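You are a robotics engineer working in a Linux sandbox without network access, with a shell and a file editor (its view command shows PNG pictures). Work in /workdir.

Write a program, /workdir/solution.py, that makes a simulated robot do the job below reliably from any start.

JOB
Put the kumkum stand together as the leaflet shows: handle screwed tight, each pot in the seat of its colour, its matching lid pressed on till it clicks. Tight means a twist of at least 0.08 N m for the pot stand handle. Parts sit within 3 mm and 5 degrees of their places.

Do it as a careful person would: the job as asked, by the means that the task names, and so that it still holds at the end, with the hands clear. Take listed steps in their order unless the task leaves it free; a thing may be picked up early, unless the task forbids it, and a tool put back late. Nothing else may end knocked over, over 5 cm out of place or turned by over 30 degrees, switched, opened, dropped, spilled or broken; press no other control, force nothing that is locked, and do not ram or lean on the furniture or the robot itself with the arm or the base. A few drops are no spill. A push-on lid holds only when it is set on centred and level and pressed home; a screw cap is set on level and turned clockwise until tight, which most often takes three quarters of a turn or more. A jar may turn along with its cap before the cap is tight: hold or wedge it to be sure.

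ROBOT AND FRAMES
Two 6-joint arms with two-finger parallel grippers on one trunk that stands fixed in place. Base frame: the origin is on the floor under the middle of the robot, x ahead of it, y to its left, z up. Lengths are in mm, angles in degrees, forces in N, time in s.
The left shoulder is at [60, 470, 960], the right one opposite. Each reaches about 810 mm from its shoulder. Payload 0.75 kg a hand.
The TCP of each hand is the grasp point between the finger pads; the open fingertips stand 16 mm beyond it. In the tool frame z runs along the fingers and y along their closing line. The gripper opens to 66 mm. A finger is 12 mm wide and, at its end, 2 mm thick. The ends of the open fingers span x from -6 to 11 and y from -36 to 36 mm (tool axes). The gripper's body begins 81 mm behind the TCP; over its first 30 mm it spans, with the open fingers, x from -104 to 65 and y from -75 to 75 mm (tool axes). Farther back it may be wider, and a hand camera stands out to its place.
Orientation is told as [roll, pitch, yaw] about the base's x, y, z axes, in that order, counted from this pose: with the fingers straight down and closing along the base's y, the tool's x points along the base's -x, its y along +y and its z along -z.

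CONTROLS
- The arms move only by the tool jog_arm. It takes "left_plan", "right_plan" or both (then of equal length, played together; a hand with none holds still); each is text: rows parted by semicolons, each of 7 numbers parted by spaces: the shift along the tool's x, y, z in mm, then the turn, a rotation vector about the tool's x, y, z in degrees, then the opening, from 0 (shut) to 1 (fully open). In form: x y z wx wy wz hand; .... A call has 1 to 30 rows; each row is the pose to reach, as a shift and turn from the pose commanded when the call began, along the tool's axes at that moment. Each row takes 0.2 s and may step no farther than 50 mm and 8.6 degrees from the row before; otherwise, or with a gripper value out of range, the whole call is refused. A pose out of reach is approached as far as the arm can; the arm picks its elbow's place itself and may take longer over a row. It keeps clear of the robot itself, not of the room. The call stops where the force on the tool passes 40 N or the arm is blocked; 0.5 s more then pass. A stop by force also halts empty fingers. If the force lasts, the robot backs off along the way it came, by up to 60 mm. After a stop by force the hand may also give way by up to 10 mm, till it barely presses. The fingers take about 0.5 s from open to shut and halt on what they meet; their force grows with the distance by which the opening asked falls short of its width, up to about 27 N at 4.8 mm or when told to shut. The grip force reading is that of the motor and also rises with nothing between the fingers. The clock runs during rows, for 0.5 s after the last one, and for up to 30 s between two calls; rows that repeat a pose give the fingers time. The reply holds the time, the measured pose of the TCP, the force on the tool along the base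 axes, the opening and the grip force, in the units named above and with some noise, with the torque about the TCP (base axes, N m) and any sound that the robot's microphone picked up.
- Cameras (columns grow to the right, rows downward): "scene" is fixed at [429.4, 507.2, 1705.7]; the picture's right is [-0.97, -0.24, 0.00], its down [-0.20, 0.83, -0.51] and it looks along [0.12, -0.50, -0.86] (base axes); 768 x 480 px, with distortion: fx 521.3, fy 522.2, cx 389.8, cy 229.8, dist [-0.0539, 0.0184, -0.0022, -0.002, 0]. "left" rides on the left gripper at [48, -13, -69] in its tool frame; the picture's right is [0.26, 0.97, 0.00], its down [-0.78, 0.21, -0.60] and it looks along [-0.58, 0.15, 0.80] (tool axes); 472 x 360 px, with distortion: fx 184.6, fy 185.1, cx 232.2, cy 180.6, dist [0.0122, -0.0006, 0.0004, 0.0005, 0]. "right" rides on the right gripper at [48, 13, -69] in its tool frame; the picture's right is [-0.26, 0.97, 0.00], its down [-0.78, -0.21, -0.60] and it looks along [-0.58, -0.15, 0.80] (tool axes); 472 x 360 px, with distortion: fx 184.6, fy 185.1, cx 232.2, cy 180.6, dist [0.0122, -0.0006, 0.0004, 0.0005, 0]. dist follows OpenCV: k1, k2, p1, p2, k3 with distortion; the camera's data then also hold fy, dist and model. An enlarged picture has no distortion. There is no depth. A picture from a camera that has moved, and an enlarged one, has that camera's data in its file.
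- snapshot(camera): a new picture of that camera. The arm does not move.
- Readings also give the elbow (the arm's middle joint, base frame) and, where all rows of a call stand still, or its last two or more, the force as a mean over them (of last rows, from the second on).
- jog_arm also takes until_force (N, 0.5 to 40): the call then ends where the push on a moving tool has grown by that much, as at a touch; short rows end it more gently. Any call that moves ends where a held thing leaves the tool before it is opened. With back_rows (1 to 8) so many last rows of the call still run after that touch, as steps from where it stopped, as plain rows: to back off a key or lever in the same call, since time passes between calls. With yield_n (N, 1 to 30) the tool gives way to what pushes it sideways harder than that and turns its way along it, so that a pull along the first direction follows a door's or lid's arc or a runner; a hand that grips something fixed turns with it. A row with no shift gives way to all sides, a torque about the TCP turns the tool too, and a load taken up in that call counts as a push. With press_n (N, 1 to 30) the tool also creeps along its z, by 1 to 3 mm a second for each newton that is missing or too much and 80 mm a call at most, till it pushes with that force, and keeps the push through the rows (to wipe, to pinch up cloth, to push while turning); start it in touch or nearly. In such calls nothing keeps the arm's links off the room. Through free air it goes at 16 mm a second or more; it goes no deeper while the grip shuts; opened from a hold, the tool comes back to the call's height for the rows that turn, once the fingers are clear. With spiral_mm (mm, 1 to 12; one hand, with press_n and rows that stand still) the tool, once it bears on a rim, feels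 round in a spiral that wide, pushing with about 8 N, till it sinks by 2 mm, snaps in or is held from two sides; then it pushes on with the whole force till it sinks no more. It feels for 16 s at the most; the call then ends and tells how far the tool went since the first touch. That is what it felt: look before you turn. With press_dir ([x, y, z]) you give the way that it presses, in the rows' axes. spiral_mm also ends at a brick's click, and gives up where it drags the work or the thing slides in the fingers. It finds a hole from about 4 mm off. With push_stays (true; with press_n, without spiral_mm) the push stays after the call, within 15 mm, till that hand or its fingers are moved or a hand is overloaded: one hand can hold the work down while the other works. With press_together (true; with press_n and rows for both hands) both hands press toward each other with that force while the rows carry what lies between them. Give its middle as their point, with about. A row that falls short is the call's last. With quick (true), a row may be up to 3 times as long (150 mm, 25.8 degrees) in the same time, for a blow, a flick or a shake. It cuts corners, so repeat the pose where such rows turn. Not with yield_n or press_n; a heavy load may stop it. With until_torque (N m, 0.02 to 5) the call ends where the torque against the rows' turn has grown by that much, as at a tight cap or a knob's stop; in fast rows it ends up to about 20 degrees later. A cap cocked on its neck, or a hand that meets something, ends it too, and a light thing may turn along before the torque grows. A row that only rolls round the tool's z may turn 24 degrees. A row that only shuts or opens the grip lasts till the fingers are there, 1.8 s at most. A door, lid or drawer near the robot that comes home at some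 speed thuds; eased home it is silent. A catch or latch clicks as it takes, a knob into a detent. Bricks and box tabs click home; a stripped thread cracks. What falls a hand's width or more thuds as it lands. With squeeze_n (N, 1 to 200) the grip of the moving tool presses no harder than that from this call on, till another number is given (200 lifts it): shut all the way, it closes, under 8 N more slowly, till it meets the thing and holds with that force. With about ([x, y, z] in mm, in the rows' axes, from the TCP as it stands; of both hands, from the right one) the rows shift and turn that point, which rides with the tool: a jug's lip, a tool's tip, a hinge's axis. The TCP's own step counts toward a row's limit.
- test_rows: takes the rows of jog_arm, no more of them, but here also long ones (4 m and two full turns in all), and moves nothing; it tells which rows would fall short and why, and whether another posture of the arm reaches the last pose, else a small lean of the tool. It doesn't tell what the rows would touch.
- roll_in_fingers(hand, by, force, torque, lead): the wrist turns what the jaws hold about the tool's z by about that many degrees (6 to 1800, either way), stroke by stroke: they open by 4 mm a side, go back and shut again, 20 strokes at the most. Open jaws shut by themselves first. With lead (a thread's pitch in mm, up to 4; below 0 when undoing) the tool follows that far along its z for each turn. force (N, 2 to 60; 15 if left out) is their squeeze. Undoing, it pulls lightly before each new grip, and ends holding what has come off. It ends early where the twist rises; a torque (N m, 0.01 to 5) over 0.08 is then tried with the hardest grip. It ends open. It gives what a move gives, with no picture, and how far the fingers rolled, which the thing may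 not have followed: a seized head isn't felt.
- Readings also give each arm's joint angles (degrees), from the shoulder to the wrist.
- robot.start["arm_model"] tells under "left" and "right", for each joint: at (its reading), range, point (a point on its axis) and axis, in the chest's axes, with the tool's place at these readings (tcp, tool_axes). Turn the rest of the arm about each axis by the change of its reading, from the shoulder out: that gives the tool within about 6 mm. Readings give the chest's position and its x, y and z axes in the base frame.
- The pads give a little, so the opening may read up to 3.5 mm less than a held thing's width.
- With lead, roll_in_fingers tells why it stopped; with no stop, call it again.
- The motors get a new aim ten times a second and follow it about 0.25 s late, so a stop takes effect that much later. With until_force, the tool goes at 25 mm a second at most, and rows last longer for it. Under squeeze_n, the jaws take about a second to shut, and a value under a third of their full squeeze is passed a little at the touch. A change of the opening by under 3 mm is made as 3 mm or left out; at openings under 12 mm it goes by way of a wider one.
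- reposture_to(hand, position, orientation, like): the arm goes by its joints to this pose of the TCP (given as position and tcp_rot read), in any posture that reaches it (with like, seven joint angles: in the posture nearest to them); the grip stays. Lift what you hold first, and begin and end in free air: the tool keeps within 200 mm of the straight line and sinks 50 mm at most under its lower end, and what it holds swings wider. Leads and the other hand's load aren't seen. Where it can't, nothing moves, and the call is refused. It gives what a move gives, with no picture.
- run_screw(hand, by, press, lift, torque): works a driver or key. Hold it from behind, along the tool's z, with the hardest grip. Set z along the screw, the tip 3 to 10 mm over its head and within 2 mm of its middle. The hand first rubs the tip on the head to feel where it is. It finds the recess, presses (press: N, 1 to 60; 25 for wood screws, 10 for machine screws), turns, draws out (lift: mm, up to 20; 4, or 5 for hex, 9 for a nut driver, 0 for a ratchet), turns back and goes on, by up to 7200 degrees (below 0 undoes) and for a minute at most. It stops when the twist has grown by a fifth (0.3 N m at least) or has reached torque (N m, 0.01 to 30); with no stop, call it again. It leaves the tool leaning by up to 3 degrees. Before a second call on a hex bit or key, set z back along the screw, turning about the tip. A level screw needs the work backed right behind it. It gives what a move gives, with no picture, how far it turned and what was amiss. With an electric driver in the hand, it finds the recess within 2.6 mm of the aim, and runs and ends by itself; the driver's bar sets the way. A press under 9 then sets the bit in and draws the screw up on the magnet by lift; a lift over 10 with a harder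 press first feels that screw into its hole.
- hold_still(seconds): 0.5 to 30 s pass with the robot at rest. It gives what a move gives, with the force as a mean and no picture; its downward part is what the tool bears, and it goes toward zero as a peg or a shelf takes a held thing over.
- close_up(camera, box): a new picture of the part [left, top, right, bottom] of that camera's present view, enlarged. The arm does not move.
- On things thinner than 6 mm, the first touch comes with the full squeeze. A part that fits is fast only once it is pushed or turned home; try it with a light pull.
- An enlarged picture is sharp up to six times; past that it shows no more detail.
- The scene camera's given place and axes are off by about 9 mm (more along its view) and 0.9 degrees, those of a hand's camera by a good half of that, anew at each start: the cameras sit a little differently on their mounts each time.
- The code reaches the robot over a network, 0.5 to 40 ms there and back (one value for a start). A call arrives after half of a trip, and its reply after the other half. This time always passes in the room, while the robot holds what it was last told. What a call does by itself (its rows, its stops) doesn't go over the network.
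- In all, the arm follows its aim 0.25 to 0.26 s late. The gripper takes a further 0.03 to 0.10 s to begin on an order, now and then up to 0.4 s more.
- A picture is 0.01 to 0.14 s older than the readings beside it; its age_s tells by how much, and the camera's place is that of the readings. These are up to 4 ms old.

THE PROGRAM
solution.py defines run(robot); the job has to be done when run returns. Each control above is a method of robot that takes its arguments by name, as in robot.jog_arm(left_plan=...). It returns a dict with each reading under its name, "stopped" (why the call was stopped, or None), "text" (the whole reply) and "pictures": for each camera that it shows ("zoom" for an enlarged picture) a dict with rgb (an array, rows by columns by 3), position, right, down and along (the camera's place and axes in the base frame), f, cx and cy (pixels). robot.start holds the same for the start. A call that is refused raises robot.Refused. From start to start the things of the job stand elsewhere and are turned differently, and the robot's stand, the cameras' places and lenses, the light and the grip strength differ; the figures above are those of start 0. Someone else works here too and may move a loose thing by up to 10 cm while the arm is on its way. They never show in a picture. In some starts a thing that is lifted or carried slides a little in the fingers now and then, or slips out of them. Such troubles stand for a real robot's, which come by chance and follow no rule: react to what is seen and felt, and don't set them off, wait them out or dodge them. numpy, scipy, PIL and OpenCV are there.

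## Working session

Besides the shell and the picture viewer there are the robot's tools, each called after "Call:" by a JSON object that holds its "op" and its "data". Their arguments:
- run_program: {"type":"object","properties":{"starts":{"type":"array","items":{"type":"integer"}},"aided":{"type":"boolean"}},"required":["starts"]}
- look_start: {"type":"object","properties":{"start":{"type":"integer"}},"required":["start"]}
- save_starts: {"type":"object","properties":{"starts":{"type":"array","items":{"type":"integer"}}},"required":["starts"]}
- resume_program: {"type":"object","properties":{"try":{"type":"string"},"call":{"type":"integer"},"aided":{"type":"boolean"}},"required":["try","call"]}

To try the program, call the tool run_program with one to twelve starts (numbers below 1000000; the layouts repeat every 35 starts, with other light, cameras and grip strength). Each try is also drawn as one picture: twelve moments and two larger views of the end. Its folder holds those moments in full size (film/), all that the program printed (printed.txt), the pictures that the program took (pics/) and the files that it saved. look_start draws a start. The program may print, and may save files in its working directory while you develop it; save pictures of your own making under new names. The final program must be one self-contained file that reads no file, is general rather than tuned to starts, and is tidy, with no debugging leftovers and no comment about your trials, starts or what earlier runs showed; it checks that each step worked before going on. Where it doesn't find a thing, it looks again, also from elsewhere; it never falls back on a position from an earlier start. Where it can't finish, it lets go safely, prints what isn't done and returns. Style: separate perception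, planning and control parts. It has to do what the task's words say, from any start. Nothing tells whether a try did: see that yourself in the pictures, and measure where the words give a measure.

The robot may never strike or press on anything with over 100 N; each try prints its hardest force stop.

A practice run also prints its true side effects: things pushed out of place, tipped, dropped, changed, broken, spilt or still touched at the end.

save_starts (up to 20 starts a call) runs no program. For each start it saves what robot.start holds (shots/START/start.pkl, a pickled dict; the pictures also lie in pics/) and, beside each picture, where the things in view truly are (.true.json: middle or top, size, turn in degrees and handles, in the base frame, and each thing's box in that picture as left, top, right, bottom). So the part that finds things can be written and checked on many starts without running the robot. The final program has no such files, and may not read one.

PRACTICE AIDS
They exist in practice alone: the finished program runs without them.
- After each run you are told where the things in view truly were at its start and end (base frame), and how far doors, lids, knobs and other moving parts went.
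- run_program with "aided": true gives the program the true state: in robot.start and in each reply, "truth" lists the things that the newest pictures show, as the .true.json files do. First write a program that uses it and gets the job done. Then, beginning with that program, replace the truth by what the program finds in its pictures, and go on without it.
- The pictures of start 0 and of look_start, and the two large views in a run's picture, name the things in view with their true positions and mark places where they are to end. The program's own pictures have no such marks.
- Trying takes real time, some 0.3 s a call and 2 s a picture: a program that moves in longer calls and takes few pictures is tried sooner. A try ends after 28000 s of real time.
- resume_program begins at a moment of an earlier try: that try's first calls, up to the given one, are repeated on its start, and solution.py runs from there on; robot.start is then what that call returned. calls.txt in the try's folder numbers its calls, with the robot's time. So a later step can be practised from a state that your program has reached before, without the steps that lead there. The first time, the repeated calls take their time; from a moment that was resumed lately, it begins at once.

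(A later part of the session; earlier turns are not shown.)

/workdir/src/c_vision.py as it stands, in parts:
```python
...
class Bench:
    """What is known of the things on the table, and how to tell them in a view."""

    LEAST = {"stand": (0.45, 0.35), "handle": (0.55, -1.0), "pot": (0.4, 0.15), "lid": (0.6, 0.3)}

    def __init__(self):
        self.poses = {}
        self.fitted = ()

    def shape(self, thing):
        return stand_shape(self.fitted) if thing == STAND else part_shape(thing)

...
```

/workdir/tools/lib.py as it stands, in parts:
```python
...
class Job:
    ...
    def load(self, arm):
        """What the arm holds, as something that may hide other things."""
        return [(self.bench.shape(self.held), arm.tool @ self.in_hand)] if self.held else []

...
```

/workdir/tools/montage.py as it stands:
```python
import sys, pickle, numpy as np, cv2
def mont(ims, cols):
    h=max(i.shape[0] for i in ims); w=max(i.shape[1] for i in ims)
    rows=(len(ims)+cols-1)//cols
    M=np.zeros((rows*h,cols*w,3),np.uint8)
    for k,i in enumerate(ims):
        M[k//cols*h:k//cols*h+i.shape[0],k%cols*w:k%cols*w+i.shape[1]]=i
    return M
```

```bash
cd /workdir; cat tools/dev.py tools/p1.py tools/p2.py tools/p3.py tools/probe.sh tools/build.sh tools/sheet.py
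```

```text
# ---- development harness
import pickle, base64, time, traceback
np.set_printoptions(suppress=True,precision=1,linewidth=200)
class Counting:
    def __init__(s,r): s.r=r; s.n=0; s.start=r.start
    def __getattr__(s,k):
        f=getattr(s.r,k)
        def g(**kw):
            s.n+=1; d=f(**kw); s.last=d
            if 'pictures' in d and 'zoom' in d['pictures']: s.pic=d['pictures']['zoom']
            for l in d['text'].split('\n'):
                if any(w in l.lower() for w in('sound','heard','click','thud','crack')): LOG(f'!! {l}')
            if d.get('stopped'): LOG('!! stopped',d['stopped'])
            return d
        return g
ROBOT=None; DETAIL=open('detail.txt','w'); VIEWS=[]; OVER=[]
def LOG(*a): print(f'[{ROBOT.n}]',*a,file=DETAIL,flush=True)
def overlay(view,items,text=''):
    im=view.rgb[:,:,::-1].copy(); im[view.clear==0]=im[view.clear==0]//2+[60,0,0]
    for k,(shape,frame) in enumerate(items):
        P,_=seen_outline(view,shape,frame,2.)
        for u in view.project(apply(frame,P)):
            if np.abs(u).max()<5000: cv2.circle(im,(int(u[0]*8),int(u[1]*8)),6,(255,0,255),-1,cv2.LINE_AA,3)
    im=np.ascontiguousarray(im[::-1,::-1]); cv2.putText(im,text,(3,16),0,.55,(255,255,255),2); return im
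_measure=measure
def measure(view,shape,frame,prior,doubt,others=(),**kw):
    m=_measure(view,shape,frame,prior,doubt,others,**kw); k=len(OVER); OVER.append(0)
    what=('stand' if not shape.is_round else f'{shape.solids[-1].colour} r{shape.radius:.0f}')
    LOG(f'm{k}',what,f's{m.support:.2f} p{m.paint:.2f} l{m.length:.0f}','at',m.frame[:3,3],'d',pose_error(prior,m.frame))
    cv2.imwrite(f'm{k:03d}.jpg',overlay(view,[(shape,m.frame)],f'm{k} [{ROBOT.n}] {m.support:.2f} {m.paint:.2f}'),[1,80]); return m
_look=Arm.look
def look(s,points=None):
    v=_look(s,points); VIEWS.append(dict(n=ROBOT.n,side=s.side,pic=ROBOT.pic,tool=s.tool,mount=s.mount,width=s.width,poses={tuple(k):f for k,f in JOB.bench.poses.items()},fitted=[tuple(f) for f in JOB.bench.fitted],held=JOB.held and tuple(JOB.held),in_hand=JOB.in_hand)); return v
Arm.look=look
def trace(cls,name,show=lambda s,r:''):
    f=getattr(cls,name)
    def g(s,*a,**k):
        d=' '.join(x.side if isinstance(x,Arm) else name_of(x) if isinstance(x,Thing) else '' for x in a).strip()
        if cls is Job: LOG('>',name,d)
        r=f(s,*a,**k)
        if cls is not Job: LOG(' ',name,show(s,r,*a))
        return r
    setattr(cls,name,g)
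trace(Arm,'settle',lambda s,r,g,*a:pose_error(s.tool,g)); trace(Arm,'lower',lambda s,r,g,b:f'beyond {b} rest {r:.1f} err {pose_error(s.tool,g)}'); trace(Arm,'grip',lambda s,r,*a:f"{s.width} {s.reply[s.side+'_grasp_force']}")
for n in vars(Job).copy():
    if n[0]!='_' and n not in('load','record','check','check_hold','travel') and callable(getattr(Job,n)): trace(Job,n)
def checkpoint(name):
    j=JOB; st=dict(n=ROBOT.n,start=ROBOT.start,arms=[{k:v for k,v in a.__dict__.items() if k not in('robot','chain')} for a in(j.left,j.right)],poses={tuple(k):f for k,f in j.bench.poses.items()},fitted=[tuple(f) for f in j.bench.fitted],held=j.held and tuple(j.held),in_hand=j.in_hand)
    pickle.dump(st,open(f'ck_{name}.pkl','wb')); LOG('checkpoint',name)
def make_job(robot):
    global ROBOT,JOB
    ROBOT=Counting(robot)
    if RESUME:
        st=pickle.load(open(RESUME,'rb')); ROBOT.start=st['start']; ROBOT.n=st['n']
    JOB=j=Job(ROBOT)
    if RESUME:
        for a,d in zip((j.left,j.right),st['arms']): a.__dict__.update(d)
        j.bench.poses={Thing(*k):f for k,f in st['poses'].items()}; j.bench.fitted=tuple(Thing(*f) for f in st['fitted']); j.held=st['held'] and Thing(*st['held']); j.in_hand=st['in_hand']
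    return j
def run(robot):
    t=time.time()
    try: probe(make_job(robot))
    except Exception: print(traceback.format_exc()[-700:])
    pickle.dump(VIEWS,open('views.pkl','wb')); print('real',round(time.time()-t))
import pickle
np.set_printoptions(suppress=True,precision=2,linewidth=200)
def vantage(arm,point,distance,tilt,swing=0):
    R=tool_axes(bearing(point-arm.chain.shoulder)+swing,tilt)
    return pose(point-R@(unit(np.array([-.4,0,1]))*distance+arm.mount[:3,3]),R)
def run(robot):
    L,R=Arm(robot,'left'),Arm(robot,'right'); out={}
    for a,y in((L,1),(R,-1)):
        print(a.calibrate_camera())
        a.move(shifted(a.tool,[0,0,max(0,950-a.tool[2,3])]))
        g=vantage(a,np.array([520,230*y,745.]),280,22); a.move(g); print(pose_error(a.tool,g),a.joints)
        out['over',a.side]=a.look()
    # gripper seen from the side
    R.move(pose([400,-100,880],tool_axes(0,0))); 
    for yaw in(-45,45,135):
        g=pose([400,-100,880],tool_axes(yaw,0)); R.move(g)
        L.move(pose([400,110,880],tool_axes(-65,30))); out['grip',yaw]=(L.look([R.tool[:3,3]+[x,0,z] for x in(-130,130) for z in (-30,200)]),R.tool)
    L.move(vantage(L,np.array([520,230,745.]),280,22))
    rng=np.random.default_rng(0)
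    for k in range(6):
        g=pose(np.array([305,0,830.])+rng.uniform(-40,40,3),tool_axes(rng.uniform(0,120),rng.uniform(0,10)))
        R.move(shifted(g,[0,0,25])); E=[]
        for dz in (12,6,3,0,0,0):
            G=shifted(g,[0,0,dz]); R.move(G,step=5); E.append(pose_error(R.tool,G)[:3])
        print(np.array(E).round(1).tolist())
    print(R.lags)
    pickle.dump(out,open('out.pkl','wb'))
def probe(j):
    L,R=j.left,j.right
    j.pick_up(R,HANDLE,range(8,50,4)); LOG('lags',R.lags.tolist()); j.set_down(R,np.array([310,-190,740.]))
    j.pick_up(R,HANDLE,[0])
    checkpoint('handle')
    t=plan_placing(R.chain,j.bench,HANDLE,j.in_hand,j.bench.place(HANDLE)); j.travel(R,shifted(t,UP*40))
    j.bring_over(R,HANDLE,24); t=j.bring_over(R,HANDLE,15); t=j.bring_over(R,HANDLE,13)
    checkpoint('over')
    for z in(11,9,7,5,3,1,-1,-3,-5): R.lower(t,-z)
    checkpoint('on'); j.check_hold(R); j.check(R,STAND,5); LOG(pose_error(j.bench.place(HANDLE),R.tool@j.in_hand))
def probe(j):
    L,R=j.left,j.right
    LOG(j.survey(R,[STAND],j.bench.poses[STAND][:3,3]))
    p=LIDS[0]; j.pick_up(R,p,range(8,50,4)); LOG('rest',j.offer(R,p,5.6)); checkpoint('lid')
    T=R.tool
    for f in(3,6,9,12,15,18,22,26,30):
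        d=R.press(f); LOG('press',f,pose_error(T,R.tool),d['right_mean force'])
    R.ease(); LOG('ease',pose_error(T,R.tool),R.reply['right_mean force']); j.check_hold(R); j.check(R,STAND,6); LOG(pose_error(j.bench.place(p),R.tool@j.in_hand)); j.let_go(R)
#!/bin/bash
# usage: probe.sh file [checkpoint] -> solution.py = lib + dev harness + file
cd /workdir; cat src/[a-z]_*.py > tools/lib.py; { cat tools/lib.py tools/dev.py $1; if [ -n "$2" ]; then echo "RESUME='/workdir/$2'"; python -c "import pickle,sys;print('call',pickle.load(open('$2','rb'))['n'],file=sys.stderr)"; else echo "RESUME=None"; fi; } > solution.py; python -m py_compile solution.py
#!/bin/bash
cd /workdir; cat src/[a-z]_*.py > tools/lib.py
import sys,cv2,glob
from montage import mont
d=sorted(glob.glob('/workdir/runs/'+sys.argv[1]+'*'))[-1]; sc=float(sys.argv[2]); ids=[]
for a in sys.argv[3:]: ids+=list(range(int(a.split('-')[0]),int(a.split('-')[-1])+1))
ims=[cv2.resize(cv2.imread(f'{d}/m{k:03d}.jpg'),None,fx=sc,fy=sc,interpolation=cv2.INTER_AREA) for k in ids]
cv2.imwrite('/workdir/view/a.png',mont(ims,min(len(ims),int(1450/472/sc))))
```

```bash
cd /workdir; sed -i 's/"stand": (0.45, 0.35)/"stand": (0.45, 0.15)/' src/c_vision.py; tools/probe.sh tools/p3.py runs/021_start4/ck_pots.pkl
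```

```text
call 252
```

Call:
{"op": "resume_program", "data": {"try": "021_start4", "call": 252}}

```text
start 4: the program ran to its end; ended at 478 s after 46 calls; force stops 0; side effects: none; picture: runs/023_start4/film.png
truly, at the start (base frame, mm): three-seat pot stand middle [491.0, -26.0, 754.0], turned -89.0 degrees; red powder pot middle [420.0, 237.0, 762.0], turned -85.0 degrees; yellow powder pot middle [498.0, 244.0, 762.0], turned -85.0 degrees; green powder pot middle [428.0, 148.0, 762.0], turned -85.0 degrees; pot stand handle middle [507.0, -291.0, 791.0], turned -97.0 degrees; red pot lid middle [430.0, -281.0, 763.0], turned -97.0 degrees; yellow pot lid middle [441.0, -192.0, 763.0], turned -97.0 degrees; green pot lid middle [518.0, -201.0, 763.0], turned -97.0 degrees; pot lid tray middle [473.0, -241.0, 748.0], turned -97.0 degrees; powder pot tray middle [462.0, 196.0, 746.0], turned -85.0 degrees; kumkum stand leaflet middle [722.0, -7.0, 873.0], turned -86.0 degrees
truly, at the end (base frame, mm): three-seat pot stand middle [326.0, 8.0, 754.0], turned -89.0 degrees; red powder pot middle [286.0, 53.0, 768.0], turned -113.0 degrees; yellow powder pot middle [287.0, -39.0, 768.0], turned -15.0 degrees; green powder pot middle [366.0, 8.0, 768.0], turned 158.0 degrees; pot stand handle middle [313.0, 8.0, 803.0], turned -43.0 degrees; red pot lid middle [429.0, -281.0, 763.0], turned -97.0 degrees; yellow pot lid middle [440.0, -192.0, 763.0], turned -97.0 degrees; green pot lid middle [366.0, 8.0, 797.0], turned 17.0 degrees; powder pot tray middle [462.0, 196.0, 746.0], turned -85.0 degrees; pot lid tray middle [472.0, -241.0, 748.0], turned -97.0 degrees; kumkum stand leaflet middle [722.0, -7.0, 873.0], turned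 -86.0 degrees
real 73
```

```bash
cd /workdir; cat runs/023_start4/detail.txt | cut -c1-220
```

```text
[252] > survey right
[255] m0 stand s0.71 p0.65 l2374 at [314.4   7.1 739.7] d [-0.8 -0.8 -0.3  0.2  0.8 -1.1]
[255] m1 stand s0.71 p0.65 l2376 at [314.4   7.2 739.7] d [ 0.6 -0.8 -0.3  0.2  0.8  0.6]
[255] [Thing(kind='stand', colour=None)]
[255] > pick_up right the green lid
[255] > take right the green lid
[258]   grip 65.9 0.2
[259] m2 green r23 s0.88 p0.89 l226 at [ 515.6 -201.4  743.6] d [-23.4  -7.3   1.6  -1.   -0.1   0.3]
[261] m3 green r23 s0.89 p0.90 l230 at [ 516.3 -201.9  744.6] d [ 0.6 -0.5  1.   0.1 -0.8 -0. ]
[262]   grip 35.6 0.1
[264]   settle [ 0.3 -0.2 -0.5  0.2 -0.1 -0. ]
[265]   grip 12.5 23.2
[266]   settle [-1.5 -0.3 -1.4  0.1 -0.2 -0.1]
[267] m4 green r23 s0.85 p0.91 l122 at [ 7.2  0.  37.8] d [ 1.2 -0.1 -0.4  0.2  0.1 -0.1]
[267] > offer right the green lid
[270] > bring_over right the green lid
[271] m5 green r23 s0.86 p0.85 l119 at [ 7.3  0.  36. ] d [ 0.1  0.  -1.9  0.3 -1.4 -0.2]
[272] m6 stand s0.69 p0.35 l1142 at [310.9   7.  740.7] d [-3.4 -0.3  0.9 -0.2 -0.2  0. ]
[274]   settle [-0.4 -0.1 -0.2 -0.1  0.1 -0.1]
[274] > bring_over right the green lid
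[275] m7 green r23 s0.87 p0.85 l119 at [ 7.3  0.1 35.5] d [-0.   0.1 -0.4  0.1 -0.3 -0. ]
[276] m8 stand s0.69 p0.29 l1088 at [311.7   6.9 740. ] d [ 0.2 -0.  -0.4 -0.  -0.2 -0. ]
[280]   settle [-1.2  1.1 -1.  -0.  -0.1  0.2]
[281]   settle [ 0.  -0.2 -0.8  0.1  0.3 -0.1]
[282]   lower beyond -3.5999999999999996 rest 3.0 err [-1.1  1.3 -3.  -0.  -0.1  0. ]
[283]   lower beyond 4 rest 1.6 err [ 0.  -1.7 -1.6 -0.3  0.1  0.1]
[283] rest 1.6211926836443808
[283] checkpoint lid
[284] press 3 [-0.7 -1.   0.3 -0.3  0.2  0. ] [-1.2, -1.77, 6.37]
[285] press 6 [-0.2 -0.5  0.  -0.2  0.1  0. ] [-1.55, -2.25, 7.1]
[286] press 9 [-0.3 -0.3  0.1 -0.1  0.1  0. ] [0.23, 0.13, 9.8]
[287] press 12 [ 0.3  0.6 -0.2  0.2 -0.1 -0. ] [-0.3, -0.55, 12.23]
[288] press 15 [ 1.1  1.1 -0.9  0.4 -0.3 -0.2] [-0.03, -0.96, 15.0]
[289] !! heard: snap
[289] press 18 [ 1.1  1.4 -4.6  0.5 -0.3 -0.3] [-1.58, -2.99, 16.86]
[290] press 22 [ 1.2  1.7 -4.7  0.6 -0.4 -0.3] [-1.13, -3.0, 21.8]
[291] press 26 [ 1.4  1.9 -4.8  0.7 -0.4 -0.4] [-3.83, -7.73, 25.83]
[292] press 30 [ 1.6  2.  -4.7  0.8 -0.5 -0.5] [-4.36, -9.43, 31.39]
[293] ease [-0.6 -1.3 -4.6 -0.3  0.2 -0.1] [-2.14, -3.66, 6.6]
[294] m9 green r23 s0.87 p0.87 l114 at [ 6.  -0.1 32.3] d [-1.3 -0.2 -3.3 -0.1 -1.2 -0. ]
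[295] m10 stand s0.70 p0.28 l1024 at [311.5   7.  739.6] d [-0.5  0.1 -0.4 -0.2  0.2 -0.2]
[295] [ -0.6  -0.5   0.9   2.2   0.1 120.4]
[295] > let_go right
[297]   grip 35.4 0.1
```

```bash
cd /workdir/tools; python sheet.py 023 0.75 7 8 9 10; ls ../runs/023_start4 | head -40; tail -15 ../runs/023_start4/calls.txt | cut -c1-250
```

```text
calls.txt
ck_lid.pkl
detail.txt
film
film.png
m000.jpg
m001.jpg
m002.jpg
m003.jpg
m004.jpg
m005.jpg
m006.jpg
m007.jpg
m008.jpg
m009.jpg
m010.jpg
pics
printed.txt
solution.py
views.pkl
284 455.8 s jog_arm
285 457.6 s jog_arm
286 459.3 s jog_arm
287 461.0 s jog_arm
288 462.7 s jog_arm
289 464.5 s jog_arm
290 466.2 s jog_arm
291 467.9 s jog_arm
292 469.6 s jog_arm
293 472.2 s jog_arm
294 472.2 s close_up
295 472.3 s close_up
296 473.9 s jog_arm
297 475.2 s jog_arm
298 477.5 s jog_arm
```

View /workdir/view/a.png

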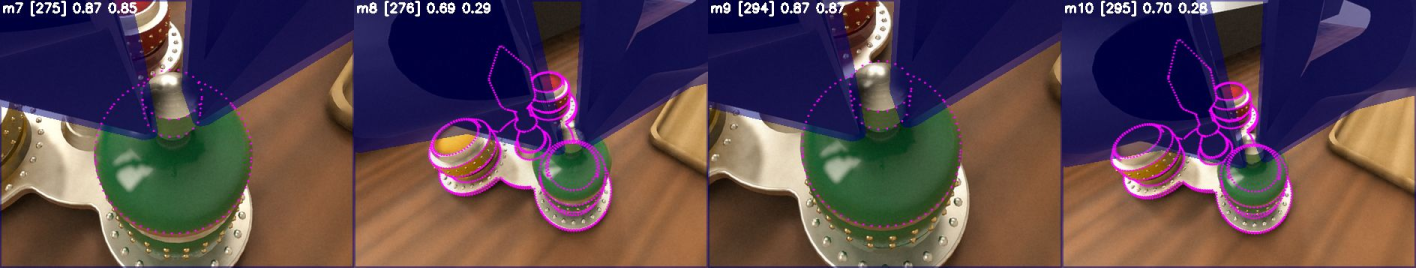

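```bash
cd /workdir; grep -E "m[0-9]+ " runs/012_start4/detail.txt | cut -c1-75 | head -34; grep -E "twists|stroke" runs/020_start4/detail.txt | cut -c1-200; python - <<'E'
import pickle
d=pickle.load(open('shots/0/start.pkl','rb')); print([k for k in d])
import numpy as np
P=[(pickle.load(open(f'shots/{i}/start.pkl','rb'))) for i in range(35)]
for s in('left','right'):
    A=np.array([p[s+'_position'] for p in P]); print(s,A.min(0),A.max(0))
E
```

```text
[6] m0 red r23 s0.68 p0.82 l410 at [418.9 242.5 738.9] d [ 1.9  0.5 -6.1  2
[6] m1 red r23 s0.42 p0.47 l425 at [412.3  98.  758. ] d [-7.7 21.  13.   3
[6] m2 red r23 s0.49 p0.00 l422 at [501.2 240.9 732.1] d [  9.2  -4.1 -12.9
[6] m3 red r23 s0.67 p0.00 l422 at [421.4 151.6 733.5] d [  4.4  -6.4 -11.5
[6] m4 yellow r23 s0.44 p0.78 l421 at [503.2 239.8 738.6] d [ 5.2 -2.2 -6.4
[6] m5 yellow r23 s0.47 p0.41 l431 at [427.9 -39.2 726.3] d [  7.9 -35.2 -1
[6] m6 yellow r23 s0.52 p0.00 l402 at [421.6 238.  743.1] d [ 1.6 -1.  -1.9
[6] m7 yellow r23 s0.67 p0.01 l421 at [425.4 147.7 738.1] d [ 2.4 -4.3 -6.9
[6] m8 green r23 s0.69 p0.75 l419 at [425.5 147.6 737.8] d [ 2.5 -4.4 -7.2 
[6] m9 green r23 s0.52 p0.00 l402 at [421.6 238.  743.1] d [ 1.6 -1.  -1.9 
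[6] m10 green r23 s0.42 p0.00 l421 at [504.4 239.3 737.3] d [ 6.4 -2.7 -7.7
[6] m11 green r23 s0.42 p0.00 l426 at [416.6  94.2 763.1] d [-9.4 26.2 18.1
[9] m12 green r23 s0.72 p0.89 l286 at [ 535.  -195.7  738. ] d [ 6.   3.3 -
[9] m13 green r23 s0.79 p0.00 l298 at [ 435.4 -275.9  741.4] d [ 2.4  1.1 -
[9] m14 green r23 s0.61 p0.00 l292 at [ 452.9 -183.   740.8] d [ 1.9  4.  -
[9] m15 green r23 s0.58 p0.00 l120 at [456.8 -73.6 756. ] d [ -6.2 -18.6  1
[9] m16 yellow r23 s0.63 p0.78 l290 at [ 456.9 -181.4  744. ] d [-0.1 -0.4 
[9] m17 yellow r23 s0.79 p0.00 l298 at [ 439.3 -274.3  744. ] d [ 0.3 -0.3 
[9] m18 yellow r23 s0.70 p0.01 l286 at [ 538.9 -194.2  742. ] d [ 0.9  1.8 
[9] m19 yellow r23 s0.59 p0.13 l122 at [472.  -39.2 738.6] d [ 3.   9.8 -6.
[9] m20 red r23 s0.78 p0.85 l298 at [ 439.3 -274.4  744. ] d [ 0.3 -0.4 -1.
[9] m21 red r23 s0.70 p0.00 l286 at [ 539.  -194.1  741.9] d [ 1.   1.9 -3.
[9] m22 red r23 s0.74 p0.00 l78 at [ 459.6 -175.7  738. ] d [ 2.6  5.3 -7. 
[9] m23 red r23 s0.42 p0.45 l301 at [808.4 -60.3 714.8] d [ 66.4  45.7 -30.
[9] m24 None r12 s0.33 p0.00 l253 at [ 406.9 -291.7  746.3] d [-2.1  0.3  1
[9] m25 None r12 s0.75 p0.00 l304 at [ 512.7 -290.7  748.3] d [-4.3  1.3  3
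[9] m26 None r12 s0.38 p0.00 l248 at [ 412.7 -242.6  771.8] d [ -8.3 -13.6 
[9] m27 None r12 s0.37 p0.00 l296 at [ 685.7 -241.8  742.6] d [ 6.7  2.2 -2
[11] m28 stand s0.81 p0.59 l1356 at [484.4 -23.  745.8] d [-4.8 -3.7  5.8  
[11] m29 stand s0.80 p-0.08 l1352 at [484.4 -23.  745.8] d [-2.9 -2.   5.8 
[14] m30 stand s0.79 p0.60 l1252 at [477.7 -25.5 740.4] d [-5.4  1.9 -1.1 -
[16] m31 stand s0.78 p0.73 l1110 at [479.7 -27.6 740.1] d [-0.  -0.2 -0.   
[25] m32 stand s0.86 p0.56 l684 at [ 9.3 -0.1 34.8] d [-1.8 -0.1  0.3 -0.1 
[98] stroke False False -1.3031260378330756
[108] stroke False False -1.1716341511358932
[117] stroke False False -1.0438846880741672
[128] stroke True False -1.472960942890813
[135] twists [0.14, 0.15]
['stopped', 'text', 'clock', 'left_position', 'left_tcp_rot', 'left_ft_force', 'left_torque', 'left_grip_width', 'left_grasp_force', 'left_joint angles', 'left_elbow', 'right_position', 'right_tcp_rot', 'right_ft_force', 'right_torque', 'right_grip_width', 'right_grasp_force', 'right_joint angles', 'right_elbow', 'chest position', 'chest axes', 'pictures', 'arm_model']
left [270.6  36.4 953.3] [ 386.9  181.1 1081.9]
right [ 230.9 -674.8  980.7] [ 445.  -117.4 1083.2]
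```

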